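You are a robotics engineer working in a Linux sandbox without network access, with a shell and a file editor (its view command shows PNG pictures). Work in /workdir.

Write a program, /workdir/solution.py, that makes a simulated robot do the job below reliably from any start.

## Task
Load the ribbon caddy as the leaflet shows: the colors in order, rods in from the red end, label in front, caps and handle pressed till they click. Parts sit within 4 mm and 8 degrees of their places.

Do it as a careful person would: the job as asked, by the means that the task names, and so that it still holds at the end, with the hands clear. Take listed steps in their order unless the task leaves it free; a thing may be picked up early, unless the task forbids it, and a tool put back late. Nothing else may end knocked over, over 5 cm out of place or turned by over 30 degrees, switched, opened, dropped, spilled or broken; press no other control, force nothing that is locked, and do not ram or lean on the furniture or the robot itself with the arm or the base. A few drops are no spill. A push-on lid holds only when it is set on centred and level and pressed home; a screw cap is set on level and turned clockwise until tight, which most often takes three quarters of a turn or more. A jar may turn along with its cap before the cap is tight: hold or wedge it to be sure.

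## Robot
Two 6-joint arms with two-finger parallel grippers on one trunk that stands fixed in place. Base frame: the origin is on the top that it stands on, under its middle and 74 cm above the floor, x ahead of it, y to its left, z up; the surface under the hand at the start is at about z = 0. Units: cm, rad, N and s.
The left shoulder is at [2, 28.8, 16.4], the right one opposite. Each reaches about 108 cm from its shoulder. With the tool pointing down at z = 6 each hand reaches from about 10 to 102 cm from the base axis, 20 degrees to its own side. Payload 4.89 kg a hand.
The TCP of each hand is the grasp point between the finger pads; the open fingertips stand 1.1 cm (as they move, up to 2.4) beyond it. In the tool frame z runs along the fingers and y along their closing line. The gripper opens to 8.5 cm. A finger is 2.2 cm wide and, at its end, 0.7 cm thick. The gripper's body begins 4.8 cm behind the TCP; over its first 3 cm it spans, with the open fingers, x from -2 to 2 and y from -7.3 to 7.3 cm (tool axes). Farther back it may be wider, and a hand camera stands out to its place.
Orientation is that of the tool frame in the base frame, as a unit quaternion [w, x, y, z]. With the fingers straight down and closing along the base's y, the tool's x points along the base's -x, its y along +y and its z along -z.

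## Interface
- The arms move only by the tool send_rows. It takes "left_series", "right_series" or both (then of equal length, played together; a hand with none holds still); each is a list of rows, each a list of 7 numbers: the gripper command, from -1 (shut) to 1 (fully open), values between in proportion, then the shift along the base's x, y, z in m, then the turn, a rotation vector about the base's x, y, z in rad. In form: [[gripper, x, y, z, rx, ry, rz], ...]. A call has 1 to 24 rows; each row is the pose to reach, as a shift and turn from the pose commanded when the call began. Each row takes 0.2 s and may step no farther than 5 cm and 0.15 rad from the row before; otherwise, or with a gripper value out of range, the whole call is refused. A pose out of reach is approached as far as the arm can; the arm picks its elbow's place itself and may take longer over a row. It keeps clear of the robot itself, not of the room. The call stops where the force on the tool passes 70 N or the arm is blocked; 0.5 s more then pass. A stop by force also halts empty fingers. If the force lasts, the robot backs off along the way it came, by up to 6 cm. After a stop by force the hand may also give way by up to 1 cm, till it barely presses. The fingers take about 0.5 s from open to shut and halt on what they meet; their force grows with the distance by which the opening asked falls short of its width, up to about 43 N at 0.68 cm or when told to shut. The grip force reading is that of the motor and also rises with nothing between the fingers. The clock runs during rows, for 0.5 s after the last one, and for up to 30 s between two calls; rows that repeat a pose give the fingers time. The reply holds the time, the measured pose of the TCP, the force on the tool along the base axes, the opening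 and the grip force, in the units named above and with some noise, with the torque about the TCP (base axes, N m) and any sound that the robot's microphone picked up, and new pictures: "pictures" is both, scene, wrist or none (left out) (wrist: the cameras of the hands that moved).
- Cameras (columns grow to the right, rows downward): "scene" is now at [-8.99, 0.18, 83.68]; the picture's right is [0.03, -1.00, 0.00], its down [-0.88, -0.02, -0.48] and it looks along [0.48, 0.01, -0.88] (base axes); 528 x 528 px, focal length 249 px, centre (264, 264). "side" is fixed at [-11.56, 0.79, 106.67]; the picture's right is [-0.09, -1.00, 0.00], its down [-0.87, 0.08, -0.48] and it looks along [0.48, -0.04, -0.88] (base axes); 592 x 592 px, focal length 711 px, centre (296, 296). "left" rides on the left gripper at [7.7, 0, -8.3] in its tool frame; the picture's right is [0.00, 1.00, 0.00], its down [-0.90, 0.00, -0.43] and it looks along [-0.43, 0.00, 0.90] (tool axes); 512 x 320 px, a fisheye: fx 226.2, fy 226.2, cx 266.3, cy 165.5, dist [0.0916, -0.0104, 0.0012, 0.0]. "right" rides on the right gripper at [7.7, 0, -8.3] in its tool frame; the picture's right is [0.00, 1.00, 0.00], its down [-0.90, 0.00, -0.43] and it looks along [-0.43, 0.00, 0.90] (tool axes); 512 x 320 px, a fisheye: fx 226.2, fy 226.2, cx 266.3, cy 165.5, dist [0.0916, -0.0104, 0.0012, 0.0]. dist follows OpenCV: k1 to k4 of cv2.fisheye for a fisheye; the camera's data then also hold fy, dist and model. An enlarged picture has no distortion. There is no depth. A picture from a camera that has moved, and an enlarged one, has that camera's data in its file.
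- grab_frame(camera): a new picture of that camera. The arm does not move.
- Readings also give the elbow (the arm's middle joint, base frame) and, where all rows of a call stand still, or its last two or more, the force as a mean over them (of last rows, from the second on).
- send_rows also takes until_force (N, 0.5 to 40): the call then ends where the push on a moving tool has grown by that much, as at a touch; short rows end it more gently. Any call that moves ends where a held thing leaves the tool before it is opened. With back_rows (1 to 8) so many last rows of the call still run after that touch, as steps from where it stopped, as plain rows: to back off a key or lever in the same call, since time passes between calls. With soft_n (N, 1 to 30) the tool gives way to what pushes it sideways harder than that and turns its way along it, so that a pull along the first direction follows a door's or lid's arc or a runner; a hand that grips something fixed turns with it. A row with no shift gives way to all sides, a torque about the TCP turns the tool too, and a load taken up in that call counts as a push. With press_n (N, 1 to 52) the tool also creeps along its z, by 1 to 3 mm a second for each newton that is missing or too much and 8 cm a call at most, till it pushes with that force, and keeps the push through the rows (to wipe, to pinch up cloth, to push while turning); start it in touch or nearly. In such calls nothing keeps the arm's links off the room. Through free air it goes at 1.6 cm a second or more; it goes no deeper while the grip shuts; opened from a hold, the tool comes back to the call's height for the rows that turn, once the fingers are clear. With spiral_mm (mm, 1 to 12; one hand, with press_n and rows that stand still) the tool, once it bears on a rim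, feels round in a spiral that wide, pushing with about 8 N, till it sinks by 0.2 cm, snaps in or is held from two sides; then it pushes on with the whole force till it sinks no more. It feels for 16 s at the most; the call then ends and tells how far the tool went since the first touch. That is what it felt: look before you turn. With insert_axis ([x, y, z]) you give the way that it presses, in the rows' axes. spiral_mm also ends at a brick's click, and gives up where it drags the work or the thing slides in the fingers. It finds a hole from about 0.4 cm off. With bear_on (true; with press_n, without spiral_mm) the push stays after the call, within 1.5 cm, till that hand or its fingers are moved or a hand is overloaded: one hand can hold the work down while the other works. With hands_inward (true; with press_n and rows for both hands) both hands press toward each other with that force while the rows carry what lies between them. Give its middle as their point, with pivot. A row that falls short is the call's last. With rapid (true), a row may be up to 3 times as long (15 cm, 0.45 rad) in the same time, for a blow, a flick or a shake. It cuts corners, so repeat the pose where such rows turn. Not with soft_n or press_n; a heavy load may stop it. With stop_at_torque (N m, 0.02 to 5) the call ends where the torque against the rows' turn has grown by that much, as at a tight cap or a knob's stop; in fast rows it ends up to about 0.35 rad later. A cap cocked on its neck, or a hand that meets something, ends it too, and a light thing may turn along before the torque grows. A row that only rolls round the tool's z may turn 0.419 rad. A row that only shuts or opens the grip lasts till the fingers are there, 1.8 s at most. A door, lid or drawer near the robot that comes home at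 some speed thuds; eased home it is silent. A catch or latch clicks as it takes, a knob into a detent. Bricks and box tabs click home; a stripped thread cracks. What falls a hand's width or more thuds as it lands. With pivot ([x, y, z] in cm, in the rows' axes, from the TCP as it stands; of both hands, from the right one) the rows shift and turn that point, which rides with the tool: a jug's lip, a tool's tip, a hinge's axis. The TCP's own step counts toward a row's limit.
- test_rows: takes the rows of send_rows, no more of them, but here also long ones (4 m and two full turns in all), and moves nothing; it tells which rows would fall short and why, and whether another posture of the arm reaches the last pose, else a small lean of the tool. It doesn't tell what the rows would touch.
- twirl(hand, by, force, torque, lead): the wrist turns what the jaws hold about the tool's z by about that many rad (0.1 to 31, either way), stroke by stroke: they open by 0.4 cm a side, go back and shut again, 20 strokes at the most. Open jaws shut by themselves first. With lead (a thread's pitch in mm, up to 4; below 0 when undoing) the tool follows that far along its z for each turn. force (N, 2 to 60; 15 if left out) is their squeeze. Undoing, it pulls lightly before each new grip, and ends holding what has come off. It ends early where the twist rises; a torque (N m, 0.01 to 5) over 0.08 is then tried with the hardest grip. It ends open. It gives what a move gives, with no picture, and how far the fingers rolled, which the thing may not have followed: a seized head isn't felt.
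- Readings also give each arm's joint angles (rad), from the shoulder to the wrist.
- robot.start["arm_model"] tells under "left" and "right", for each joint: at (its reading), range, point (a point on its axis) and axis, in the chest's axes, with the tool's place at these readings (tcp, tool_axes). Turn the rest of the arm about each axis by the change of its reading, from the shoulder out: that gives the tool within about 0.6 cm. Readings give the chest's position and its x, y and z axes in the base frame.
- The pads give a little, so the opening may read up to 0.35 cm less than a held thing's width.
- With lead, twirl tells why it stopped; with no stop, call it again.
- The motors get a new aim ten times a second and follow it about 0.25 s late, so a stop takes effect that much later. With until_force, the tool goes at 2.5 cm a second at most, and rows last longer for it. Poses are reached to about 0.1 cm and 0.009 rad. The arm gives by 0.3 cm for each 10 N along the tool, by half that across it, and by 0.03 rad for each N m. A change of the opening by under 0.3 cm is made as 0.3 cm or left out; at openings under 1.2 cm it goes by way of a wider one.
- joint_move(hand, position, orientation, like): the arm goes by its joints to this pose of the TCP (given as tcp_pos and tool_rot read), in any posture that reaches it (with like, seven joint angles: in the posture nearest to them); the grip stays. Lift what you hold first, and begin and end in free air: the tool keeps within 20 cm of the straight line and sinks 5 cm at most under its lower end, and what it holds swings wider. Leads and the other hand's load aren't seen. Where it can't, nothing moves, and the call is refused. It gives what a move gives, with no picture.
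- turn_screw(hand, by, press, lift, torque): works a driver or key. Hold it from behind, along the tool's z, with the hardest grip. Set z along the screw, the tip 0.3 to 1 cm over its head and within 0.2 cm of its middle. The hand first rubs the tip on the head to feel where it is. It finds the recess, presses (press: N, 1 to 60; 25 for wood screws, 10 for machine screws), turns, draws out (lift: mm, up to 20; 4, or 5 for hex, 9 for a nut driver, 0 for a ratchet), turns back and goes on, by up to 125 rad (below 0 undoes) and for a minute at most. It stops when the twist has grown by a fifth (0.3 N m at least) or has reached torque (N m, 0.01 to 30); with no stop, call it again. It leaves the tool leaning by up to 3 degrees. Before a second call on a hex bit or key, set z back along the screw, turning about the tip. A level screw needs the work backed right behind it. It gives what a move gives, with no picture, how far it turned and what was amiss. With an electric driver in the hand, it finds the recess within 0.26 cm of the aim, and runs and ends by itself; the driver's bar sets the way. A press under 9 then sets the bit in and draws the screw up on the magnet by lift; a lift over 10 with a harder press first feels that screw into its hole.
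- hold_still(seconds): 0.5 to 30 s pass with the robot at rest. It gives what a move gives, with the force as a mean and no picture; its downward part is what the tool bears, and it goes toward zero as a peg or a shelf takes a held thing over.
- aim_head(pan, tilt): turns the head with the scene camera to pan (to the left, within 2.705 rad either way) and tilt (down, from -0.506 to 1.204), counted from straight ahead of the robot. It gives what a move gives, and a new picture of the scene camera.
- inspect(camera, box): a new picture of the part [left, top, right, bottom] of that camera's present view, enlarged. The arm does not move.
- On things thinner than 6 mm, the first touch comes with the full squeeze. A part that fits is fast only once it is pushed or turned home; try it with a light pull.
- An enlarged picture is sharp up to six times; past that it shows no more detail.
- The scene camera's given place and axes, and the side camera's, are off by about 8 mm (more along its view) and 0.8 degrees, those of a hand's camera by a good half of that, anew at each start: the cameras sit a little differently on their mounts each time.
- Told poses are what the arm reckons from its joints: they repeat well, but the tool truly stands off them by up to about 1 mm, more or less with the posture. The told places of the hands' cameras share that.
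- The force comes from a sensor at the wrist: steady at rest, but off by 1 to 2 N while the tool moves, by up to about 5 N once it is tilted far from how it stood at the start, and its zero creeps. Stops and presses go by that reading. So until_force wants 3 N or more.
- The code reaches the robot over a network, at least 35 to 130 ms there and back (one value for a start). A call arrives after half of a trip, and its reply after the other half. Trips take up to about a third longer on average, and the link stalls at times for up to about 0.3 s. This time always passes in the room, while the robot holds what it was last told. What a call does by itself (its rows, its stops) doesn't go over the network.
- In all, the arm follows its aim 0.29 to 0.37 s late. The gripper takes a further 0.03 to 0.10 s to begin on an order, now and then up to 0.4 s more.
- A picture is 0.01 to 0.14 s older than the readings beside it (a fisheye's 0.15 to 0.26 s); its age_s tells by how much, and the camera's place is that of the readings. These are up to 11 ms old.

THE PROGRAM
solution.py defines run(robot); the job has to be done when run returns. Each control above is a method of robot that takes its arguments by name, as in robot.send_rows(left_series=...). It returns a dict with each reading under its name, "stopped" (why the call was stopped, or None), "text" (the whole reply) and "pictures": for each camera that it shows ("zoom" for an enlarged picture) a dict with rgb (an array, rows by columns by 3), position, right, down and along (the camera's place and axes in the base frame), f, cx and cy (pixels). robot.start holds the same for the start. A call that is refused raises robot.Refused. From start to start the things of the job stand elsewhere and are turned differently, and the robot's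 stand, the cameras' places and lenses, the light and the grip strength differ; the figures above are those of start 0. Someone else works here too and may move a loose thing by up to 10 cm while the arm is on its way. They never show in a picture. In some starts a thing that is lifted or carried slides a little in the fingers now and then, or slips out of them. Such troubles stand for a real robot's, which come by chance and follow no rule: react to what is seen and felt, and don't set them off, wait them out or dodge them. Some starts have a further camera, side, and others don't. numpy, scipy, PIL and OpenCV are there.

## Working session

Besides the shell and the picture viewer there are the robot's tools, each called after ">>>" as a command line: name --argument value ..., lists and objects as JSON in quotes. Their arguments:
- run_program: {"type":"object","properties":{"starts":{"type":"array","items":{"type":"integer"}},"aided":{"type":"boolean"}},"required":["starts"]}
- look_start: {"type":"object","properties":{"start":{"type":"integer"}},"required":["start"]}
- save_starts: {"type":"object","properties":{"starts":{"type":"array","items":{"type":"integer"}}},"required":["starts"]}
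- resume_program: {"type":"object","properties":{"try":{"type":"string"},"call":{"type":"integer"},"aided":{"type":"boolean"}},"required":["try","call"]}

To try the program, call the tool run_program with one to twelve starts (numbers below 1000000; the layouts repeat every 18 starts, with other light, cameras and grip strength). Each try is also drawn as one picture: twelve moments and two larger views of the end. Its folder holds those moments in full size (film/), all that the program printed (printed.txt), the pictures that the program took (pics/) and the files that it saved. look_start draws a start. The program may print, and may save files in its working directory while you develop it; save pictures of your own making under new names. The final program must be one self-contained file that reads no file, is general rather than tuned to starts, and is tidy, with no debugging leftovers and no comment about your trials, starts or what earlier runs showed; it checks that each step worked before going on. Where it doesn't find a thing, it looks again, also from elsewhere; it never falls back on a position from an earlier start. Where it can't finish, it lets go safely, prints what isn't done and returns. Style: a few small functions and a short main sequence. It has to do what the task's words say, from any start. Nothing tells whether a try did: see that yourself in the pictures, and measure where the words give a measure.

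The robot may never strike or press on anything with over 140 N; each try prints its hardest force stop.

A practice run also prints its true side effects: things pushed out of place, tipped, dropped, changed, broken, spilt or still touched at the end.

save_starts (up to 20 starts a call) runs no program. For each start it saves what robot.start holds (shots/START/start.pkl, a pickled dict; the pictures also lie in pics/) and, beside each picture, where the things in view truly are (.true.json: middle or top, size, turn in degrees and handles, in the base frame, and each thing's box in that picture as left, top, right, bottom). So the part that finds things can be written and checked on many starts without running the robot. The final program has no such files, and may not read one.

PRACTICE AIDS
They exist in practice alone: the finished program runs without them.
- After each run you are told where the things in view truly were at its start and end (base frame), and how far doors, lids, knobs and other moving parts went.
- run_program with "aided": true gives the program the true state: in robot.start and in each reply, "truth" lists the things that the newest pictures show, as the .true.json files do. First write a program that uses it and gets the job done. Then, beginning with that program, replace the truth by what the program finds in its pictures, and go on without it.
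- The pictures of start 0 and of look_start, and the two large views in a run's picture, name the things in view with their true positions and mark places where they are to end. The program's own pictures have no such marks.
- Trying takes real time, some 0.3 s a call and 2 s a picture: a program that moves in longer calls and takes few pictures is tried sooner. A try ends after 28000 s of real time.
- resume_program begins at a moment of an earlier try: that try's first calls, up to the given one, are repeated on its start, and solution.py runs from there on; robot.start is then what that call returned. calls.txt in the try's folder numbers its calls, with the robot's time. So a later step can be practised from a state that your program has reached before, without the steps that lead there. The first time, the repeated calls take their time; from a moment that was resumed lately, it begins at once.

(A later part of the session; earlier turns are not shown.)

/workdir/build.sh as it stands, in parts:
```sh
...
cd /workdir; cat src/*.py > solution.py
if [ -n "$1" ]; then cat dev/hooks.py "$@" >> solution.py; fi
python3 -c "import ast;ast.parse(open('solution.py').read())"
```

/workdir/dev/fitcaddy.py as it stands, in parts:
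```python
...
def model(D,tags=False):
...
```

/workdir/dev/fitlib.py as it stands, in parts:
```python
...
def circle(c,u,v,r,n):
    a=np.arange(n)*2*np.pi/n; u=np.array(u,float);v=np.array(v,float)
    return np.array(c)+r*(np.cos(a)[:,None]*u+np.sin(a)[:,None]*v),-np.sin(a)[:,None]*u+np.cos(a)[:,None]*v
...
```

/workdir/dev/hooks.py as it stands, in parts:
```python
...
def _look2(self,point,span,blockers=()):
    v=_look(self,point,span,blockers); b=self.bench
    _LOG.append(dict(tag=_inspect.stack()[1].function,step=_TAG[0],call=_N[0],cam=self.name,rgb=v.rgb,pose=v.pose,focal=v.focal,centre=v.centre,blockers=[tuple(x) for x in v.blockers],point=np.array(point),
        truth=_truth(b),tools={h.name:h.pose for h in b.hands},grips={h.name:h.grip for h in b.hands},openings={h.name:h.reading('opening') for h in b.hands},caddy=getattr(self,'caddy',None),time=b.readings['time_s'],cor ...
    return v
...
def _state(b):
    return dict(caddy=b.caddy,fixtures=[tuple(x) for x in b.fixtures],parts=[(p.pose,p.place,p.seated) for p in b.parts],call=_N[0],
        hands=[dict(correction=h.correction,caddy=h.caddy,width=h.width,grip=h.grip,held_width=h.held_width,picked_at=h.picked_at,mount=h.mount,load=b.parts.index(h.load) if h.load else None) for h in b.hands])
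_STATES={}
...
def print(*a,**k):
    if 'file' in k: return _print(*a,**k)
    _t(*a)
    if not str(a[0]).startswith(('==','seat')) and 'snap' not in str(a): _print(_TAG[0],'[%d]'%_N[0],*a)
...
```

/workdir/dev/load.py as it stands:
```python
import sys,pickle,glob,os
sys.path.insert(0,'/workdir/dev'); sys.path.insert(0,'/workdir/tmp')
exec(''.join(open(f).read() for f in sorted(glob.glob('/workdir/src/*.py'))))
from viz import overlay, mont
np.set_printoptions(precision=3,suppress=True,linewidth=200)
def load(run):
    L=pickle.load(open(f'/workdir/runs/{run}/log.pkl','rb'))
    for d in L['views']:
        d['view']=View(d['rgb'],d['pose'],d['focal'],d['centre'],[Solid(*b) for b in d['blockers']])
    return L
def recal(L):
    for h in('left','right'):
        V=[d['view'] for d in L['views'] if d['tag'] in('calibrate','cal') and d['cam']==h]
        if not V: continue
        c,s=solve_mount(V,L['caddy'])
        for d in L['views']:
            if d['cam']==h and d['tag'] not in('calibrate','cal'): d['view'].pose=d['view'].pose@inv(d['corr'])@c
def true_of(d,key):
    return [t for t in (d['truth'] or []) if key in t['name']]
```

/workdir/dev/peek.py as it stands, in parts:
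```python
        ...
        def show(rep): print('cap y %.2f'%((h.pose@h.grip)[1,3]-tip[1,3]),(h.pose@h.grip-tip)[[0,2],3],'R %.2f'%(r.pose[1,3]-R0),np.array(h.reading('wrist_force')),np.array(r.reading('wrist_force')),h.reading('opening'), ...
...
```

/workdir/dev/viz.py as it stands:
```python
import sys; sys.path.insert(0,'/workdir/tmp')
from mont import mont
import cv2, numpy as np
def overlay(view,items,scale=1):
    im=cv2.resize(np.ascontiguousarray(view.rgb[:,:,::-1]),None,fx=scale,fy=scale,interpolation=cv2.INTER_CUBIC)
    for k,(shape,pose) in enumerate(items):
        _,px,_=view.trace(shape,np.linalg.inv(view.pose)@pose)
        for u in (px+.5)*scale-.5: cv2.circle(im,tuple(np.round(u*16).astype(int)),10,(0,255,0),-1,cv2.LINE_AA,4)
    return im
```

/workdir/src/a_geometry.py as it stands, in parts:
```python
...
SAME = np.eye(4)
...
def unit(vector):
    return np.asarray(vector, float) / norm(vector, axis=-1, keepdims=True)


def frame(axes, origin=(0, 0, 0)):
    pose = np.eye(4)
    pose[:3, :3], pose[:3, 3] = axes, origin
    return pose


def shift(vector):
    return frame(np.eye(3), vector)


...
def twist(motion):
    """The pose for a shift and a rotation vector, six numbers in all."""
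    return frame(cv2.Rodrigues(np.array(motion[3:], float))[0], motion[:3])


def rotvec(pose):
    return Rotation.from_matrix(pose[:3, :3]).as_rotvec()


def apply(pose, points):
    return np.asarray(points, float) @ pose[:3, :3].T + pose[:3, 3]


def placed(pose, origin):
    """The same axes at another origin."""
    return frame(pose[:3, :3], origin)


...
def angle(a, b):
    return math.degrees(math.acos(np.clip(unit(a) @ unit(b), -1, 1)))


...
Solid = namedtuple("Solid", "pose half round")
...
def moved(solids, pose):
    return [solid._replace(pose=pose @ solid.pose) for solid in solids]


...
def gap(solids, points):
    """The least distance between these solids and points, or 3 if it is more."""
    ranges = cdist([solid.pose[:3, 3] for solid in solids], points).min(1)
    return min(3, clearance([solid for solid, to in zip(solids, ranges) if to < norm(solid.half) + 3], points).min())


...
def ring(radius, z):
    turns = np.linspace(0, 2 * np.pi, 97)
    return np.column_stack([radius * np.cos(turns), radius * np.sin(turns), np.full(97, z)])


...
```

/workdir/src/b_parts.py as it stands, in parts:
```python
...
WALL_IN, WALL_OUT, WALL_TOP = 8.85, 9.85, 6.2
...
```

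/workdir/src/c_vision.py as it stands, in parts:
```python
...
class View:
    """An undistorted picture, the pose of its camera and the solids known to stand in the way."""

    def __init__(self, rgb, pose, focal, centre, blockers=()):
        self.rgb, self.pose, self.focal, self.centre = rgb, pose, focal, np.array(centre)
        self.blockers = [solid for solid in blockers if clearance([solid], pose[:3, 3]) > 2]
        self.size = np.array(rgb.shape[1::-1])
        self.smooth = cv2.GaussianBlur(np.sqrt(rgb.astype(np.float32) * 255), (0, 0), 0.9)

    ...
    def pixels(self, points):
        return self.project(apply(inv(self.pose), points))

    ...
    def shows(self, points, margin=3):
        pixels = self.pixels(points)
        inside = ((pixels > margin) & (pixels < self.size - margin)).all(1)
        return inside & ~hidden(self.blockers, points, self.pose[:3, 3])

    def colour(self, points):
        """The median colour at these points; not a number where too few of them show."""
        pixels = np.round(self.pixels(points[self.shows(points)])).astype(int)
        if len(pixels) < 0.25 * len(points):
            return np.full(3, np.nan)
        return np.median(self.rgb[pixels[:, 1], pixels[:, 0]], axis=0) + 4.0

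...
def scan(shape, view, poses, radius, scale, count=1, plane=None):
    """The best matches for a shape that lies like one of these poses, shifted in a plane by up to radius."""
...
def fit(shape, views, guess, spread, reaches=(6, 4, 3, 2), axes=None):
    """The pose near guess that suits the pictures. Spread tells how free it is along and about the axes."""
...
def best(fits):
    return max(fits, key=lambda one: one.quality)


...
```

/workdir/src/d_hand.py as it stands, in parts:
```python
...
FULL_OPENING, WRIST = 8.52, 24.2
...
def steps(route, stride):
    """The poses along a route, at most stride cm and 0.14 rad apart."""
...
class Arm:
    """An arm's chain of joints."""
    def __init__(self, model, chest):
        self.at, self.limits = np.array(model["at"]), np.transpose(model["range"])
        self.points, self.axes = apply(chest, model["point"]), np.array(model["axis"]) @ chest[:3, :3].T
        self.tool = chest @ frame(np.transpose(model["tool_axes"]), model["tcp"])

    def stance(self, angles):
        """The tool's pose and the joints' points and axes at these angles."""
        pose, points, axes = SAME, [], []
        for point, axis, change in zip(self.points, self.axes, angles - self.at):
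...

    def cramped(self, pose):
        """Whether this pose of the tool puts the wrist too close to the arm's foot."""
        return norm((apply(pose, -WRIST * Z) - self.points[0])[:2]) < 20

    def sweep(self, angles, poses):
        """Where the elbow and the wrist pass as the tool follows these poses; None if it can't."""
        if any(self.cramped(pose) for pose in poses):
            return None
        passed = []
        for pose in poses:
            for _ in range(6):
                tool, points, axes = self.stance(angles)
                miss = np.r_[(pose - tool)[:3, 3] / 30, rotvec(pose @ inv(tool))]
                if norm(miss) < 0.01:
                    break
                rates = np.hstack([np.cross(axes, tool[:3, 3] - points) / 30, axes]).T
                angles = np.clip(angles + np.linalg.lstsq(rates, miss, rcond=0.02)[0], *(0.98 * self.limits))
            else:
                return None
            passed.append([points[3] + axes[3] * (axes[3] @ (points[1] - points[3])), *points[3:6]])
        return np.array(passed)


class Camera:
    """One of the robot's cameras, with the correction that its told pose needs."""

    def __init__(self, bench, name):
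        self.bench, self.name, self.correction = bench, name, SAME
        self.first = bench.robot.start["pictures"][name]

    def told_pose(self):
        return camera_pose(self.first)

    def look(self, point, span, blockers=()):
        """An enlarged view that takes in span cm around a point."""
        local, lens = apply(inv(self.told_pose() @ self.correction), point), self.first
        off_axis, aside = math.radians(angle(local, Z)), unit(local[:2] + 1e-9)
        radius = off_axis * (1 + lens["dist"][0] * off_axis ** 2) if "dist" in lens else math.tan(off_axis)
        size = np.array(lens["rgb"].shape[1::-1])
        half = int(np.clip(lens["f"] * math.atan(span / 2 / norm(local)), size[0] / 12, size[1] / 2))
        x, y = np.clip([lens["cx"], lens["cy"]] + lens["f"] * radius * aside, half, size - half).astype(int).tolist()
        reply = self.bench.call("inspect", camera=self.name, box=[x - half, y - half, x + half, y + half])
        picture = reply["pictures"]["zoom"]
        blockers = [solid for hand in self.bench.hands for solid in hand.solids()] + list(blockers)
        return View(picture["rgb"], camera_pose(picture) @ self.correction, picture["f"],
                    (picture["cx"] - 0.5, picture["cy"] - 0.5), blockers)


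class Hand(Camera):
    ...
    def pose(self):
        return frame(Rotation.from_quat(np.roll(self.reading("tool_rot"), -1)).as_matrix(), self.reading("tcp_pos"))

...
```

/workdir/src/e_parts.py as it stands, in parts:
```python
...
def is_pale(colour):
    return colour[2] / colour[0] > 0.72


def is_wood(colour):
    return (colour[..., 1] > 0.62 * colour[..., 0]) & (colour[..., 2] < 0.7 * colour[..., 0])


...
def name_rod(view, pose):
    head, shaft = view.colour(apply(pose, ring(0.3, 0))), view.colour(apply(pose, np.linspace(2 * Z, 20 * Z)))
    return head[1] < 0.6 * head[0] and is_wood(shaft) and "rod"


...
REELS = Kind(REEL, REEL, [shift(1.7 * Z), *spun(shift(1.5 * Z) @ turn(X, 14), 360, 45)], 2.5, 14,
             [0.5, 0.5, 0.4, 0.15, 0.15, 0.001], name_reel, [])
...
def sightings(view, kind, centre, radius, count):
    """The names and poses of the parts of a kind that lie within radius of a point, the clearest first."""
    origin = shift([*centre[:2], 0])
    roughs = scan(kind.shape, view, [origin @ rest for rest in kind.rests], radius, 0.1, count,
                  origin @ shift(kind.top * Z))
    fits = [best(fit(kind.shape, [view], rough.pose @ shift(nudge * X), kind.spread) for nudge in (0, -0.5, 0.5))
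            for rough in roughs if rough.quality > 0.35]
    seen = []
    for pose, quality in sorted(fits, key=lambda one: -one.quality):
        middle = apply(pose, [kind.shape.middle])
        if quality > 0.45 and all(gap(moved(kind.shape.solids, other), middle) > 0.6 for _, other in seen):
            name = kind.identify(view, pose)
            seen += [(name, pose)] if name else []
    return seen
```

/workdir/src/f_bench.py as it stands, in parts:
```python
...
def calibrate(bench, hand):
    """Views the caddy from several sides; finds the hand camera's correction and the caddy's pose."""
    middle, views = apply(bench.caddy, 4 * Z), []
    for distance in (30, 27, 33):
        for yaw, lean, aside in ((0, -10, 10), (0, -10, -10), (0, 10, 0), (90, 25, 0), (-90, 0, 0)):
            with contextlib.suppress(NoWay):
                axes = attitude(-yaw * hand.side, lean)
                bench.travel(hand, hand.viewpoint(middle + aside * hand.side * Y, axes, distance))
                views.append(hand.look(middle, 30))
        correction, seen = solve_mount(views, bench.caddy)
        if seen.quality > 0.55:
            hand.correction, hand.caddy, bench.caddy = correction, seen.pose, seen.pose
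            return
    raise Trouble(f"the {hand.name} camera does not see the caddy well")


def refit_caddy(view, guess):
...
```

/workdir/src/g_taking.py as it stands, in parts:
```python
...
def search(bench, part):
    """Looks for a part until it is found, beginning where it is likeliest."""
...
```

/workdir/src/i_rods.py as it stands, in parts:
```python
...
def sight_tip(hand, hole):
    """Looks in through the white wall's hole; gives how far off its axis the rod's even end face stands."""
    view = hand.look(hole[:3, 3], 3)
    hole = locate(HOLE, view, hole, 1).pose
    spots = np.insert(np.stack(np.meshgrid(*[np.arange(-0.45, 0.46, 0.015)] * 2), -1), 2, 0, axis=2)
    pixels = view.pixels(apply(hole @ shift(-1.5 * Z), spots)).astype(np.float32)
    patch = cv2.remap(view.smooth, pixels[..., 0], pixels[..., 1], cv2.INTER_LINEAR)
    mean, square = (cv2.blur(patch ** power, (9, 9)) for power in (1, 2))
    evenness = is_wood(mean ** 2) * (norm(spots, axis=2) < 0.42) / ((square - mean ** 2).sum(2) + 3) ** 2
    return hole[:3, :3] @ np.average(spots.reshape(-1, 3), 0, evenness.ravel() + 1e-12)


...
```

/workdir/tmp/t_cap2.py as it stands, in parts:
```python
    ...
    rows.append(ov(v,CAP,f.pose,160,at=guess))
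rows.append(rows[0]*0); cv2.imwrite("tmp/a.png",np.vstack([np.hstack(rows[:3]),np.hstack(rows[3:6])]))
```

```bash
cd /workdir && cat > tmp/t_col.py <<'EOF'
exec(open('/workdir/dev/load.py').read())
def r(c): return '%.2f/%.2f'%(c[1]/c[0],c[2]/c[0])
for run in ['031_start4']+['032_start%d'%k for k in(0,1,2,3,5,6,7,11)]:
    L=load(run); c=L['states']['black reel']['caddy']; P=L['states']['black reel']['parts']; out=[run]
    for h in('left','right'):
        V=[d['view'] for d in L['views'] if d['tag']=='calibrate' and d['cam']==h]
        corr=[x for x in L['states']['black reel']['hands']][h=='right']['correction']
        W=[];M=[]
        for v in V:
            v.pose=v.pose@corr
            W.append(v.colour(apply(c,[[x,9.35,6.2] for x in np.r_[np.linspace(-6.5,-3,10),np.linspace(3,6.5,10)]])))
        w=np.nanmedian(W,0)
        S=[d['view'] for d in L['views'] if d['tag']=='regard' and d['step']=='stock' and d['cam']==h]
        hubs=[v.colour(apply(p[0],ring(1.03,.9))) for v in S for p in P[:10] if p[0] is not None]
        hubs=np.array([x/w for x in hubs if np.isfinite(x[0])])
        rods=[v.colour(apply(p[0], np.linspace(2 * Z, 20 * Z))) for v in S for p in P[10:12] if p[0] is not None]+[v.colour(apply(P[14][0],np.linspace(-8*Y,8*Y))) for v in S if P[14][0] is not None]
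        rods=np.array([x/w for x in rods if np.isfinite(x[0])])
        br=lambda a:'%.2f..%.2f'%tuple(np.percentile(a[:,2]/a[:,0],[10,90])) if len(a) else '-'
        out+=[h[0],'white',r(w),'hub',br(hubs),'wood',br(rods),'|']
    print(*out)
EOF
python3 tmp/t_col.py
```

```text
031_start4 l white 0.98/0.91 hub 0.90..1.62 wood 0.67..0.70 | r white 0.99/0.92 hub 0.49..1.34 wood 0.66..0.73 |
032_start0 l white 0.94/0.86 hub 0.93..0.97 wood 0.67..0.68 | r white 0.97/0.90 hub 0.96..1.24 wood 0.67..0.69 |
032_start1 l white 0.91/0.83 hub 0.93..1.57 wood 0.66..0.68 | r white 0.95/0.85 hub 0.49..1.51 wood 0.67..0.71 |
032_start2 l white 0.89/0.79 hub 0.91..1.91 wood 0.67..0.69 | r white 0.92/0.84 hub 0.97..1.30 wood 0.66..0.73 |
032_start3 l white 0.94/0.88 hub 0.68..1.44 wood 0.68..0.70 | r white 0.90/0.82 hub 0.97..1.28 wood 0.67..0.78 |
032_start5 l white 0.88/0.80 hub 0.89..1.59 wood 0.65..0.66 | r white 0.90/0.80 hub 0.58..1.33 wood 0.67..0.72 |
032_start6 l white 0.92/0.83 hub 0.94..1.93 wood 0.66..0.69 | r white 0.93/0.84 hub 0.97..1.28 wood 0.66..0.72 |
032_start7 l white 0.95/0.90 hub 0.93..1.56 wood 0.66..0.68 | r white 0.93/0.84 hub 0.51..1.31 wood 0.67..0.73 |
032_start11 l white 0.94/0.89 hub 0.94..1.65 wood 0.68..0.69 | r white 0.95/0.88 hub 0.98..1.35 wood 0.68..0.73 |
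```

```bash
cd /workdir && cat > tmp/sub.py <<'EOF'
def sub(p,old,new):
    p='/workdir/'+p; s=open(p).read(); assert s.count(old)==1,(p,old,s.count(old)); open(p,'w').write(s.replace(old,new))
def between(p,a,b,new):
    p='/workdir/'+p; s=open(p).read(); i=s.index(a); j=s.index(b,i) if b else len(s); open(p,'w').write(s[:i]+new+s[j:])
EOF
python3 - <<'EOF'
exec(open('/workdir/tmp/sub.py').read())
sub('src/c_vision.py','''    def __init__(self, rgb, pose, focal, centre, blockers=()):
        self.rgb, self.pose, self.focal, self.centre = rgb, pose, focal, np.array(centre)
''','''    def __init__(self, rgb, pose, focal, centre, blockers=(), white=1):
        self.rgb, self.pose, self.focal, self.centre, self.white = rgb, pose, focal, np.array(centre), white
''')
sub('src/c_vision.py','''"""The median colour at these points; not a number where too few of them show."""''','''"""The median colour at these points as a share of white; not a number where too few of them show."""''')
sub('src/c_vision.py','''return np.median(self.rgb[pixels[:, 1], pixels[:, 0]], axis=0) + 4.0''','''return (np.median(self.rgb[pixels[:, 1], pixels[:, 0]], axis=0) + 4.0) / self.white''')
sub('src/d_hand.py','''with the correction that its told pose needs."""''','''with the correction that its told pose needs and the colour that it gives white."""''')
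sub('src/d_hand.py','''self.bench, self.name, self.correction = bench, name, SAME''','''self.bench, self.name, self.correction, self.white = bench, name, SAME, 1''')
sub('src/d_hand.py','''picture["cy"] - 0.5), blockers)''','''picture["cy"] - 0.5), blockers, self.white)''')
sub('src/e_parts.py','colour[2] / colour[0] > 0.72','colour[2] / colour[0] > 0.8')
sub('src/e_parts.py','(colour[..., 1] > 0.62 * colour[..., 0]) & (colour[..., 2] < 0.7 * colour[..., 0])','(colour[..., 1] > 0.66 * colour[..., 0]) & (colour[..., 2] < 0.8 * colour[..., 0])')
sub('src/e_parts.py','head[1] < 0.6 * head[0]','head[1] < 0.64 * head[0]')
sub('src/i_rods.py','is_wood(mean ** 2)','is_wood(mean ** 2 / view.white)')
sub('src/f_bench.py','''            hand.correction, hand.caddy, bench.caddy = correction, seen.pose, seen.pose
''','''            hand.correction, hand.caddy, bench.caddy = correction, seen.pose, seen.pose
            wall = apply(seen.pose @ shift([0, WALL_OUT - 0.5, WALL_TOP]), np.linspace(-6.5 * X, 6.5 * X))
            hand.white = np.nanmedian([view.colour(apply(view.pose @ inv(view.pose @ correction), wall))
                                       for view in views], axis=0)
''')
sub('src/f_bench.py','''finds the hand camera's correction and the caddy's pose."""''','''finds the hand camera's correction and white, and the caddy's pose."""''')
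sub('dev/hooks.py','corr=self.correction','corr=self.correction,white=self.white')
sub('dev/hooks.py','correction=h.correction,','correction=h.correction,white=h.white,')
sub('dev/load.py','''    return L
def recal''','''    W={}
    for d in L['views']:
        if 'white' in d: d['view'].white=d['white']
        elif d['cam']!='scene' and d['tag']!='calibrate' and 'black reel' in L['states']:
            h=d['cam']
            if h not in W:
                S=L['states']['black reel']; corr=S['hands'][h=='right']['correction']
                wall = apply(S['caddy'] @ shift([0, WALL_OUT - 0.5, WALL_TOP]), np.linspace(-6.5 * X, 6.5 * X))
                W[h]=np.nanmedian([e['view'].colour(apply(e['pose']@inv(e['pose']@corr),wall)) for e in L['views'] if e['tag']=='calibrate' and e['cam']==h],axis=0)
            d['view'].white=W[h]
    return L
def recal''')
EOF
cat > tmp/mk_reels.py <<'EOF'
exec(open('/workdir/dev/load.py').read())
D=[]
for run in ['031_start4']+['032_start%d'%k for k in(0,1,2,3,5,6,7,11)]:
    L=load(run); n=0
    for i,d in enumerate(L['views']):
        if d['tag']=='examine' and 'reel' in d['step'] or (d['tag']=='regard' and d['step']=='stock'):
            v=d['view']; D.append(dict(run=run,i=i,tag=d['tag'],step=d['step'],args=(v.rgb,v.pose,v.focal,v.centre,[tuple(b) for b in v.blockers],v.white),point=d['point'],truth=d['truth'],caddy=L['caddy']))
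pickle.dump(D,open('tmp/reels.pkl','wb')); print(len(D))
EOF
python3 tmp/mk_reels.py; cat > tmp/ev_reels.py <<'EOF'
exec(open('/workdir/dev/load.py').read())
import time
if len(sys.argv)>2: exec(open(sys.argv[2]).read())
D=pickle.load(open('tmp/reels.pkl','rb')); E=[]; t0=time.time()
for d in D:
    if d['tag']!=sys.argv[1]: continue
    a=list(d['args']); a[4]=[Solid(*b) for b in a[4]]; v=View(*a); rad=1.7 if d['tag']=='examine' else 12
    if rad>2 and abs(apply(inv(d['caddy']),d['point'])[1])<6: continue
    S=sightings(v,REELS,d['point'],rad,1 if rad<2 else 6)
    T=[t for t in d['truth'] if 'reel' in t['name'] and np.abs(np.subtract(t['centre'],d['point'])[:2]).max()<rad-.5 and t['centre'][2]<3 and v.shows(apply(shift(t['centre']),ring(2.5,.9))).mean()>.8]
    for t in T:
        m=[p for n,p in S if n.split()[0]==t['name'].split()[0]]
        if not m: print(d['run'],d['i'],t['name'],'MISSED',t['centre'],t['tilt']); continue
        e=m[0][:3,3]-t['centre']; dt=angle(m[0][:3,2],Z)-t['tilt']; E.append([norm(e[:2]),abs(e[2]),abs(dt)])
        if (norm(e)>0.35 or abs(dt)>4) and rad<2 or norm(e[:2])>1: print(d['run'],d['i'],t['name'],e,'tilt',t['tilt'],'%.0f'%dt)
    for n,p in S:
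        if not any(n.split()[0]==t['name'].split()[0] and norm(p[:3,3]-t['centre'])<2 for t in d['truth']): print(d['run'],d['i'],'FALSE',n,p[:3,3])
print(len(E),np.percentile(E,[50,90,100],axis=0).round(2).tolist(),'%.0fs'%(time.time()-t0))
EOF
python3 tmp/ev_reels.py examine & python3 tmp/ev_reels.py regard > tmp/o2.txt; wait; cat tmp/o2.txt
```

```text
174
031_start4 42 purple satin reel MISSED [26.0, -14.3, 1.7] 0
032_start0 37 blue satin reel [ 0.029 -0.265 -0.319] tilt 0 7
032_start0 42 purple satin reel MISSED [28.0, -19.7, 1.7] 0
032_start2 44 purple satin reel [-0.081  0.29   0.058] tilt 0 16
032_start5 37 FALSE blue reel [33.582 19.449  1.679]
032_start7 27 yellow satin reel MISSED [42.1, 20.5, 1.7] 0
032_start7 39 blue satin reel MISSED [33.0, 19.3, 1.7] 0
032_start7 41 blue satin reel MISSED [33.0, 19.3, 1.7] 0
032_start7 43 blue satin reel MISSED [33.0, 19.3, 1.7] 0
032_start7 75 white satin reel [ 0.047 -0.216 -0.202] tilt 15 4
032_start11 29 yellow satin reel [ 0.067 -0.218 -0.506] tilt 0 6
032_start11 31 yellow satin reel MISSED [42.8, 24.7, 1.7] 0
032_start11 33 yellow satin reel MISSED [42.8, 24.7, 1.7] 0
032_start11 35 yellow satin reel MISSED [42.8, 24.7, 1.7] 0
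032_start11 37 yellow satin reel MISSED [42.8, 24.7, 1.7] 0
032_start11 39 yellow satin reel MISSED [42.8, 24.7, 1.7] 0
032_start11 41 yellow satin reel MISSED [42.8, 24.7, 1.7] 0
70 [[0.06, 0.06, 0.23], [0.1, 0.15, 0.45], [0.3, 0.51, 16.25]] 13s
032_start7 10 blue satin reel [ 1.066  0.036 -1.093] tilt 0 27
129 [[0.16, 0.25, 5.86], [0.52, 0.74, 12.17], [1.07, 1.09, 26.66]] 31s
```

```bash
cd /workdir && cat > tmp/var1.py <<'EOF'
def sightings(view, kind, centre, radius, count):
    origin = shift([*centre[:2], 0])
    scale = np.clip(1.5 * norm(view.pose[:3, 3] - centre) / view.focal, 0.04, 0.1)
    roughs = scan(kind.shape, view, [origin @ rest for rest in kind.rests], radius, scale, count,
                  origin @ shift(kind.top * Z))
    fits = [best(fit(kind.shape, [view], rough.pose @ shift(nudge * X), kind.spread) for nudge in (0, -0.5, 0.5))
            for rough in roughs if rough.quality > 0.35]
    seen = []
    for pose, quality in sorted(fits, key=lambda one: -one.quality):
        middle = apply(pose, [kind.shape.middle])
        if quality > 0.45 and all(gap(moved(kind.shape.solids, other), middle) > 0.6 for _, other in seen):
            name = kind.identify(view, pose)
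            seen += [(name, pose)] if name else []
    return seen
EOF
cat > tmp/var2.py <<'EOF'
def sightings(view, kind, centre, radius, count):
    origin = shift([*centre[:2], 0])
    scale = np.clip(1.5 * norm(view.pose[:3, 3] - centre) / view.focal, 0.04, 0.1)
    groups = [kind.rests[:1], kind.rests[1:]]
    roughs = [r for rests in groups for r in scan(kind.shape, view, [origin @ rest for rest in rests], radius, scale, count,
                  origin @ shift(kind.top * Z))]
    fits = [best(fit(kind.shape, [view], rough.pose @ shift(nudge * X), kind.spread, (9,6,4,3,2)) for nudge in (0, ))
            for rough in roughs if rough.quality > 0.35]
    seen = []
    for pose, quality in sorted(fits, key=lambda one: -one.quality):
        middle = apply(pose, [kind.shape.middle])
        if quality > 0.45 and all(gap(moved(kind.shape.solids, other), middle) > 0.6 for _, other in seen):
            name = kind.identify(view, pose)
            seen += [(name, pose)] if name else []
    return seen
EOF
python3 tmp/ev_reels.py examine tmp/var1.py > tmp/o1.txt & python3 tmp/ev_reels.py examine tmp/var2.py > tmp/o2.txt; wait; cat tmp/o1.txt; echo; cat tmp/o2.txt; python3 tmp/ev_reels.py regard tmp/var2.py
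```

```text
032_start5 37 FALSE blue reel [33.582 19.449  1.679]
82 [[0.06, 0.06, 0.23], [0.09, 0.14, 0.36], [0.12, 0.17, 0.53]] 14s

032_start5 37 FALSE blue reel [33.583 19.449  1.678]
82 [[0.06, 0.06, 0.24], [0.09, 0.14, 0.36], [0.12, 0.17, 0.59]] 13s
032_start2 18 FALSE white reel [ 17.698 -20.217   2.355]
129 [[0.17, 0.29, 5.77], [0.52, 0.74, 13.83], [0.63, 0.95, 19.69]] 26s
```

```bash
cd /workdir && python3 - <<'EOF'
exec(open('/workdir/tmp/sub.py').read())
sub('src/e_parts.py','''    roughs = scan(kind.shape, view, [origin @ rest for rest in kind.rests], radius, 0.1, count,
''','''    scale = np.clip(1.5 * norm(view.pose[:3, 3] - centre) / view.focal, 0.04, 0.1)
    roughs = scan(kind.shape, view, [origin @ rest for rest in kind.rests], radius, scale, count,
''')
EOF
python3 - <<'EOF'
exec(open('/workdir/dev/load.py').read())
import re,collections
C=collections.Counter()
for k in (0,2,3,5,6,7):
    L=pickle.load(open(f'runs/032_start{k}/log.pkl','rb'))
    for t in L['tests']: C[re.sub(r'[-\d.]+','#',t['text'])[:330]]+=1
    print(k,len(L['tests']),[(t['call'],t['hand'][0]) for t in L['tests']][::max(1,len(L['tests'])//8)])
for s,n in C.most_common(8): print(n,s)
EOF
sed -n '636,647p' runs/032_start0/calls.txt; sed -n '514,523p' runs/032_start5/calls.txt
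```

```text
0 222 [(249, 'r'), (276, 'r'), (303, 'r'), (330, 'r'), (357, 'r'), (468, 'l'), (505, 'l'), (535, 'l'), (594, 'r')]
2 23 [(142, 'r'), (144, 'r'), (146, 'r'), (148, 'r'), (150, 'r'), (152, 'r'), (154, 'r'), (156, 'r'), (161, 'r'), (163, 'r'), (165, 'r'), (173, 'r')]
3 537 [(156, 'r'), (317, 'l'), (384, 'l'), (536, 'r'), (603, 'r'), (670, 'r'), (740, 'r'), (807, 'r'), (909, 'l')]
5 81 [(251, 'l'), (264, 'l'), (301, 'r'), (311, 'r'), (321, 'r'), (331, 'r'), (341, 'r'), (351, 'r'), (361, 'r')]
6 96 [(162, 'l'), (174, 'l'), (186, 'l'), (198, 'l'), (210, 'l'), (222, 'l'), (234, 'l'), (246, 'l')]
7 81 [(238, 'l'), (251, 'l'), (261, 'l'), (388, 'l'), (398, 'l'), (408, 'l'), (418, 'l'), (428, 'l'), (507, 'l')]
619 right hand would fall short: row # (row #: the arm would meet the robot's body; short by # cm and # rad; another posture of the arm reaches the last pose)
360 left hand would fall short: row # (row #: the arm would meet the robot's body; short by # cm and # rad; another posture of the arm reaches the last pose)
27 left hand would fall short: row #, # (row #: the arm would meet the robot's body; short by # cm and # rad; another posture of the arm reaches the last pose)
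11 left hand would fall short: row #, #, # (row #: the arm would meet the robot's body; short by # cm and # rad; another posture of the arm reaches the last pose)
10 left hand would fall short: row # (row #: the arm would meet the robot's body; short by # cm and # rad; no clear posture reaches the last pose from here; it does with the tool turned by [#, #, #] rad about the base axes)
3 left hand would fall short: row #, #, #, #, #, #, # (row #: the arm would meet the robot's body; short by # cm and # rad; another posture of the arm reaches the last pose)
2 right hand would fall short: row #, #, #, #, #, #, #, # (row #: the arm would meet the robot's body; short by # cm and # rad; another posture of the arm reaches the last pose)
2 left hand would fall short: row #, #, #, #, #, #, #, #, #, #, #, # (row #: the arm would meet the robot's body; short by # cm and # rad; another posture of the arm reaches the last pose)
636 651.5 s test_rows
637 653.4 s send_rows
638 655.2 s send_rows
639 655.3 s inspect
640 656.7 s send_rows
641 659.4 s send_rows
642 660.6 s send_rows
643 661.7 s send_rows
644 663.0 s send_rows
645 663.1 s test_rows
646 666.7 s send_rows
514 723.7 s send_rows
515 724.9 s send_rows
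516 726.0 s send_rows
517 727.3 s send_rows
518 727.5 s test_rows
519 730.7 s send_rows
520 730.9 s test_rows
521 732.8 s send_rows
522 733.8 s send_rows
523 734.7 s send_rows
```

```bash
cd /workdir && cat > tmp/selfcol.py <<'EOF'
exec(open('/workdir/dev/load.py').read())
import re
def ik(A,q,poses):
    for pose in poses:
        for _ in range(6):
            tool,pt,ax=A.stance(q); miss=np.r_[(pose-tool)[:3,3]/30,rotvec(pose@inv(tool))]
            if norm(miss)<.003: break
            q=np.clip(q+np.linalg.lstsq(np.hstack([np.cross(ax,tool[:3,3]-pt)/30,ax]).T,miss,rcond=.02)[0],*A.limits)
    return q
D=[]; seen=set()
for k in (0,2,3,5,6,7):
    L=pickle.load(open(f'runs/032_start{k}/log.pkl','rb')); st=L['start']
    ch=frame(np.transpose(st['chest axes']),st['chest position'])
    for t in L['tests']:
        A=Arm(st['arm_model'][t['hand']],ch); m=re.search(r'row (\d+): the arm would meet.*?short by ([\d.]+) cm and ([\d.]+) rad',t['text'])
        if not m: continue
        n=int(m[1]); P=t['pose']; poses=[P]+[placed(twist([0,0,0,*r[4:]])@P,P[:3,3]+100*np.array(r[1:4])) for r in t['rows']]
        key=(k,t['hand'],tuple(poses[n][:3].round(1).ravel()))
        if key in seen: continue
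        seen.add(key); q=np.array(t['q'])
        for j in range(1,n+1):
            q=ik(A,q,steps(poses[j-1:j+1],6))
            if j>=n-1: D.append(dict(k=k,hand=t['hand'],bad=j==n,short=(float(m[2]),float(m[3])),q=q,pose=poses[j],pts=A.stance(q)[1],axes=A.stance(q)[2],last=j==len(poses)-1,rows=len(poses)-1,n=n,other=t['other']))
    for d in L['views']:
        for h in('left','right'): D.append(dict(k=k,hand=h,bad=False,pose=d['tools'][h],real=True))
pickle.dump(D,open('tmp/selfcol.pkl','wb')); print(len(D),sum(d['bad'] for d in D))
print(st['arm_model']['left']['point'],st['arm_model']['left']['at'])
EOF
python3 tmp/selfcol.py; python3 - <<'EOF'
exec(open('/workdir/dev/load.py').read())
D=pickle.load(open('tmp/selfcol.pkl','rb'))
im=np.full((900,1400,3),255,np.uint8)
for d in sorted(D,key=lambda d:d['bad']):
    s=1 if d['hand']=='left' else -1
    w=apply(d['pose'],-WRIST*Z); r=norm(w[:2]-[2,28.8*s]); c=(0,0,255) if d['bad'] else (0,160,0) if 'real' in d else (255,100,0)
    cv2.circle(im,(int(50+r*12),int(850-w[2]*15)),2,c,-1)
    cv2.circle(im,(int(750+w[0]*10),int(700-w[1]*s*10)),2,c,-1)
for r in range(0,55,5): cv2.putText(im,str(r),(50+r*12,880),0,.4,(0,0,0)); cv2.putText(im,str(r),(5,850-r*15),0,.4,(0,0,0)); cv2.putText(im,str(r),(750+r*10,880),0,.4,(0,0,0)); cv2.putText(im,str(r),(720,700-r*10),0,.4,(0,0,0))
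cv2.imwrite('tmp/a.png',im)
EOF
```

```text
1400 148
[[6.0, 42.0, 0.0], [4.81, 28.25, 0.0], [4.81, 28.25, 0.0], [2.5, 41.6, 42.36], [41.4, 38.22, 38.86], [40.3, 25.57, 38.86], [50.27, 24.72, 28.86]] [0.08674, -0.08133, 0.0, 1.74166, 1.66103, 1.57202, 0.08116]
```

View /workdir/tmp/a.png

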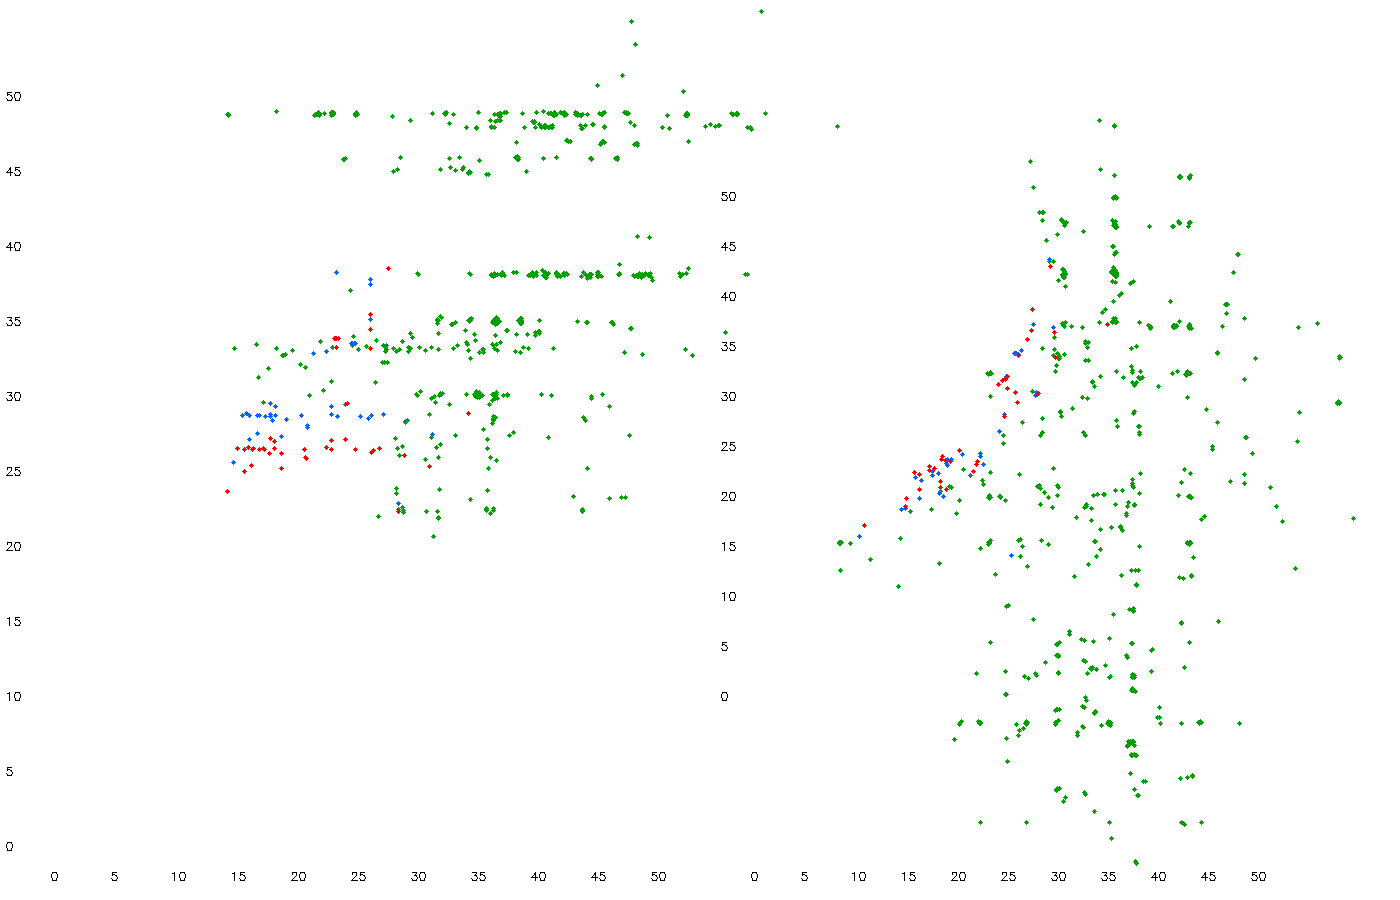

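```bash
cd /workdir && python3 - <<'EOF'
exec(open('/workdir/dev/load.py').read())
D=[d for d in pickle.load(open('tmp/selfcol.pkl','rb')) if 'q' in d]
def seg(p0,p1,q0,q1):
    a=np.linspace(p0,p1,30); b=np.linspace(q0,q1,30); return cdist(a,b).min()
def feats(d):
    P,A=d['pts'],d['axes']; T=d['pose']
    sh=P[1]; off=lambda p,ref:p+A[3]*(A[3]@(ref-p))
    ua=(sh,off(P[3],sh))   # upper arm
    base=(P[0]*[1,1,0],P[0])
    flange=apply(T,-14.2*Z); w2=P[5]; w3=apply(T,-WRIST*Z); cam=apply(T,[8.5,0,-9.5])
    return dict(elbow=d['q'][3],w1=d['q'][4],w2=d['q'][5],ua_w23=seg(*ua,w2,w3),ua_w12=seg(*ua,P[4],w2),ua_tool=seg(*ua,w3,apply(T,-5*Z)),ua_cam=seg(*ua,cam,cam),sh_tool=seg(P[0],sh,w3,apply(T,-5*Z)),base_tool=seg(*base,w3,apply(T,-5*Z)),fa_tool=seg(P[3],P[4],flange,apply(T,-5*Z)),fa_cam=seg(P[3],P[4],cam,cam),short=d['short'][0] if d['bad'] else 0)
F=[feats(d) for d in D]; bad=np.array([d['bad'] for d in D]); print(bad.sum(),(~bad).sum())
for k in F[0]:
    x=np.array([f[k] for f in F]); print('%-10s bad'%k,np.percentile(x[bad],[0,10,50,90,100]).round(2),'ok',np.percentile(x[~bad],[0,10,50,90,100]).round(2))
for d,f in list(zip(D,F))[::9]: print(d['hand'][0],int(d['bad']),d['pose'][:3,3].round(0),np.round(list(f.values()),2))
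EOF
```

```text
148 148
elbow      bad [2.45 2.78 2.79 2.8  2.81] ok [2.47 2.73 2.74 2.75 2.78]
w1         bad [1.26 1.99 2.35 2.64 3.35] ok [1.33 1.88 2.2  2.49 3.27]
w2         bad [0.53 1.27 1.57 1.74 2.1 ] ok [0.81 1.28 1.57 1.75 2.09]
ua_w23     bad [12.92 13.18 13.64 13.96 24.92] ok [13.98 14.89 15.17 15.83 24.29]
ua_w12     bad [12.92 13.18 13.64 13.96 24.92] ok [13.98 14.89 15.17 15.83 24.29]
ua_tool    bad [12.38 16.32 19.94 22.69 28.29] ok [14.2  16.59 19.92 22.73 32.46]
ua_cam     bad [ 9.93 14.   21.54 27.26 30.65] ok [10.93 14.13 21.46 27.18 36.88]
sh_tool    bad [12.38 16.15 19.93 22.68 28.29] ok [14.2  16.47 19.92 22.72 35.83]
base_tool  bad [17.37 21.41 24.1  26.23 32.62] ok [17.92 21.81 24.14 26.25 37.86]
fa_tool    bad [15.27 17.82 18.99 20.89 24.08] ok [15.35 17.81 18.99 20.86 23.15]
fa_cam     bad [14.64 16.63 22.87 27.56 29.04] ok [14.61 16.63 22.21 27.51 28.89]
short      bad [0.   0.3  0.65 1.43 6.8 ] ok [0. 0. 0. 0. 0.]
r 0 [ 25. -26.   5.] [ 2.74  2.41  1.75 15.18 15.18 22.37 20.28 22.26 24.9  17.81 14.61  0.  ]
r 1 [ 25. -26.   3.] [ 2.79  2.56  1.74 13.66 13.66 22.12 24.82 22.04 24.9  17.81 16.28  0.7 ]
r 0 [ 25. -26.   5.] [ 2.74  2.41  1.75 15.17 15.17 22.37 14.71 22.26 24.9  17.81 19.69  0.  ]
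r 1 [ 25. -26.   3.] [ 2.79  2.56  1.74 13.65 13.65 22.12 22.08 22.04 24.9  17.82 25.6   0.6 ]
r 0 [ 25. -26.   5.] [ 2.74  2.41  1.75 15.18 15.18 22.39 30.16 22.27 24.9  17.8  27.05  0.  ]
l 1 [15. 28.  3.] [ 2.79  1.94  1.68 13.65 13.65 14.85 22.29 14.73 17.4  18.29 27.62  0.7 ]
r 0 [ 19. -16.   6.] [ 2.75  2.16  1.16 15.14 15.14 19.82 17.69 19.82 26.1  21.52 21.64  0.  ]
r 1 [ 18. -29.   3.] [ 2.8   2.13  1.75 12.97 12.97 16.89 23.32 16.69 18.57 17.78 27.43  1.5 ]
r 0 [ 17. -29.   5.] [ 2.73  2.04  1.94 15.83 15.83 18.89 24.83 17.97 18.17 16.43 25.92  0.  ]
l 1 [27. 31.  3.] [ 2.8   2.33  1.57 13.18 13.18 19.2  16.02 19.2  23.4  19.   16.56  1.3 ]
l 0 [27. 31.  5.] [ 2.75  2.18  1.57 14.91 14.91 19.21 26.51 19.2  23.4  18.99 23.37  0.  ]
l 1 [27. 31.  3.] [ 2.8   2.33  1.57 13.18 13.18 19.21 14.   19.21 23.4  19.   23.48  1.5 ]
l 0 [27. 32. 10.] [ 2.68  1.88  1.45 17.58 17.58 17.1  16.23 17.1  22.99 19.81 18.48  0.  ]
l 1 [27. 31. 10.] [ 2.69  1.97  1.53 17.28 17.28 18.18 12.61 18.18 22.99 19.28 23.49  0.3 ]
r 0 [ 19. -21.   5.] [ 2.75  2.36  1.73 14.96 14.96 21.52 19.15 21.41 24.14 17.93 14.78  0.  ]
r 1 [ 19. -22.   3.] [ 2.79  2.51  1.73 13.35 13.35 21.28 23.7  21.2  24.1  17.93 16.3   1.3 ]
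r 0 [ 19. -21.   5.] [ 2.75  2.36  1.73 14.96 14.96 21.53 18.95 21.42 24.14 17.92 24.73  0.  ]
r 1 [ 19. -22.   3.] [ 2.79  2.51  1.73 13.35 13.35 21.29 27.12 21.21 24.1  17.92 27.62  1.  ]
r 0 [ 19. -22.   6.] [ 2.74  2.2   1.56 15.35 15.35 19.92 16.3  19.92 24.06 19.06 16.65  0.  ]
r 1 [ 19. -22.   3.] [ 2.79  2.35  1.56 13.69 13.69 19.93 20.98 19.93 24.06 19.06 17.72  0.7 ]
r 0 [ 19. -22.   6.] [ 2.74  2.2   1.56 15.35 15.35 19.92 12.55 19.92 24.06 19.05 21.92  0.  ]
r 1 [ 19. -22.   3.] [ 2.78  2.35  1.56 13.69 13.69 19.94 20.91 19.93 24.06 19.05 27.32  0.6 ]
r 0 [ 19. -22.   6.] [ 2.74  2.2   1.56 15.36 15.36 19.92 27.99 19.92 24.06 19.05 28.11  0.  ]
l 1 [25. 31. 11.] [ 2.6   1.62  1.4  20.17 20.17 14.44 21.79 14.44 21.81 20.08 24.81  0.3 ]
r 0 [ 31. -30.   5.] [ 2.74  2.42  1.51 15.24 15.24 22.37 24.89 22.37 26.39 19.39 19.32  0.  ]
r 1 [ 31. -29.   3.] [ 2.78  2.57  1.51 13.96 13.96 22.46 28.84 22.46 26.39 19.39 22.19  0.3 ]
l 0 [31. 31.  5.] [ 2.75  2.49  1.6  14.89 14.89 22.73 21.43 22.72 26.23 18.81 16.47  0.  ]
l 1 [31. 31.  2.] [ 2.79  2.64  1.6  13.64 13.64 22.69 18.14 22.68 26.23 18.81 16.59  0.6 ]
l 0 [31. 31.  5.] [ 2.75  2.49  1.6  14.89 14.89 22.73 15.15 22.72 26.23 18.81 20.22  0.  ]
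l 1 [31. 31.  2.] [ 2.79  2.64  1.6  13.63 13.63 22.69 22.27 22.68 26.23 18.81 26.15  0.4 ]
l 0 [31. 36.  5.] [ 2.75  2.07  1.28 15.16 15.16 18.21 21.77 18.21 24.63 20.86 23.31  0.  ]
l 1 [32. 35.  3.] [ 2.79  2.22  1.27 13.59 13.59 18.67 25.56 18.67 24.63 20.89 26.07  0.7 ]
l 0 [31. 36.  5.] [ 2.75  2.07  1.28 15.15 15.15 18.2  15.96 18.2  24.63 20.87 26.51  0.  ]
```

```bash
cd /workdir && python3 - <<'EOF'
exec(open('/workdir/dev/load.py').read())
D=[d for d in pickle.load(open('tmp/selfcol.pkl','rb')) if 'q' in d]
def feats(d):
    P,A=d['pts'],d['axes']; T=d['pose']
    sh=P[1]; off=lambda p,ref:p+A[3]*(A[3]@(ref-p))
    ua=np.linspace(sh,off(P[3],sh),60)
    f=lambda p:cdist(ua,np.atleast_2d(p)).min()
    return [d['q'][3],f(P[4]),f(P[5]),f(apply(T,-WRIST*Z)),f(apply(T,-16*Z)),f(apply(T,[8.5,0,-9.5])),f(apply(T,[[0,7,-6],[0,-7,-6]])),f(T[:3,3]),d['short'][0]*d['bad']]
print('elbow w1 w2 w3 flange cam knuckle tcp short')
for a,b in zip(D[::2],D[1::2]):
    if b['q'][3]<2.775: print(b['k'],b['hand'][0],b['pose'][:3,3].round(0),np.round(feats(b),2),'ok',np.round(feats(a),1))
F=np.array([feats(d) for d in D if not d['bad']]); print(F.min(0),F.max(0)[0])
EOF
```

```text
elbow w1 w2 w3 flange cam knuckle tcp short
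0 r [ 19. -22.  12.] [ 2.59 24.24 20.4  24.9  18.44 13.94  7.91 13.47  1.3 ] ok [ 2.6 24.3 20.5 27.2 22.2 15.3 15.  19.8  0. ]
0 r [ 23. -30.  17.] [ 2.45 28.15 24.92 28.61 21.19 17.34  9.15  9.93  6.8 ] ok [ 2.5 27.6 24.3 28.4 21.5 15.2 10.7 12.7  0. ]
3 l [27. 31. 10.] [ 2.68 21.78 17.4  24.86 20.12  9.93 18.68 19.38  0.1 ] ok [ 2.7 22.  17.7 24.7 19.7 17.  10.7 18.3  0. ]
3 l [27. 31. 10.] [ 2.68 21.74 17.35 24.83 20.12 10.45 17.5  19.44  0.2 ] ok [ 2.7 21.9 17.6 24.6 19.5 16.2 11.  18.3  0. ]
3 l [27. 31. 10.] [ 2.68 21.71 17.31 24.81 20.13 11.38 16.32 19.51  0.3 ] ok [ 2.7 21.8 17.5 24.5 19.4 15.4 11.3 18.3  0. ]
3 l [27. 31. 10.] [ 2.69 21.68 17.28 24.81 20.15 12.61 15.16 19.59  0.3 ] ok [ 2.7 21.8 17.4 24.4 19.3 14.7 11.7 18.2  0. ]
3 l [40. 17. 17.] [ 2.59 24.33 20.5  29.4  28.3  27.26 23.61 32.03  0.  ] ok [ 2.7 20.  15.1 23.7 27.7 24.3 33.6 37.   0. ]
5 l [25. 31. 11.] [ 2.6  24.05 20.17 25.76 19.47 21.79 10.41 14.52  0.3 ] ok [ 2.6 24.5 20.7 26.2 19.8 21.8 10.5 14.3  0. ]
5 l [25. 31. 12.] [ 2.58 24.72 20.97 26.47 20.03 21.9  10.53 14.21  1.9 ] ok [ 2.5 26.3 22.8 28.2 21.4 22.3 11.2 13.7  0. ]
5 l [25. 31. 10.] [ 2.63 23.2  19.15 24.88 18.83 21.71 10.39 15.01  4.1 ] ok [ 2.5 26.1 22.5 27.9 21.2 22.2 11.  13.8  0. ]
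[ 2.474 19.157 13.982 21.263 16.189 10.929 10.472 12.748  0.   ] 2.777144980064067
```

```bash
cd /workdir && python3 - <<'EOF'
exec(open('/workdir/tmp/sub.py').read())
sub('src/d_hand.py','''        self.tool = chest @ frame(np.transpose(model["tool_axes"]), model["tcp"])
''','''        self.tool = chest @ frame(np.transpose(model["tool_axes"]), model["tcp"])
        wrist = apply(self.tool, -WRIST * Z)
        self.offset = self.axes[1] @ (wrist - self.points[0])
        self.link = unit(np.cross(self.axes[1], self.tool[:3, 2])) @ (wrist - self.points[5])
''')
between('src/d_hand.py','    def cramped','    def sweep','''    def cramped(self, pose):
        """Whether this pose of the tool puts the wrist too close to the shoulder."""
        wrist = apply(pose, -WRIST * Z) - self.points[0]
        if norm(wrist[:2]) < 18:
            return True
        bearing = math.atan2(wrist[1], wrist[0]) + math.acos(self.offset / norm(wrist[:2]))
        hinge = np.array([math.cos(bearing), math.sin(bearing), 0])
        return norm(np.cross(wrist - self.link * unit(np.cross(hinge, pose[:3, 2])), hinge)) < 16

''')
EOF
python3 - <<'EOF'
exec(open('/workdir/dev/load.py').read())
D=[d for d in pickle.load(open('tmp/selfcol.pkl','rb')) if 'q' in d]
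st=pickle.load(open('runs/032_start0/log.pkl','rb'))['start']; ch=frame(np.transpose(st['chest axes']),st['chest position'])
A={h:Arm(st['arm_model'][h],ch) for h in('left','right')}
for a in A.values(): print(a.axes[1],a.offset,a.link,a.points[0])
for h in A:
  q=np.array([d['q'][3] for d in D if d['hand']==h]); c=np.array([A[h].cramped(d['pose']) for d in D if d['hand']==h]); print(np.sort(q[c])[:14].round(3),np.sort(q[~c])[-3:])
EOF
```

```text
[0.291 0.957 0.   ] -13.395511287281465 -9.997501684107801 [ 5.983 42.002 16.39 ]
[0.18  0.984 0.   ] 13.4026240484195 -10.003880148544255 [  6.017 -41.998  16.39 ]
[2.777 2.777 2.779 2.779 2.78  2.783 2.785 2.786 2.786 2.786 2.786 2.786 2.786 2.786] [2.752 2.752 2.752]
[2.759 2.778 2.778 2.778 2.778 2.778 2.778 2.778 2.778 2.778 2.778 2.78  2.782 2.785] [2.75 2.75 2.75]
```

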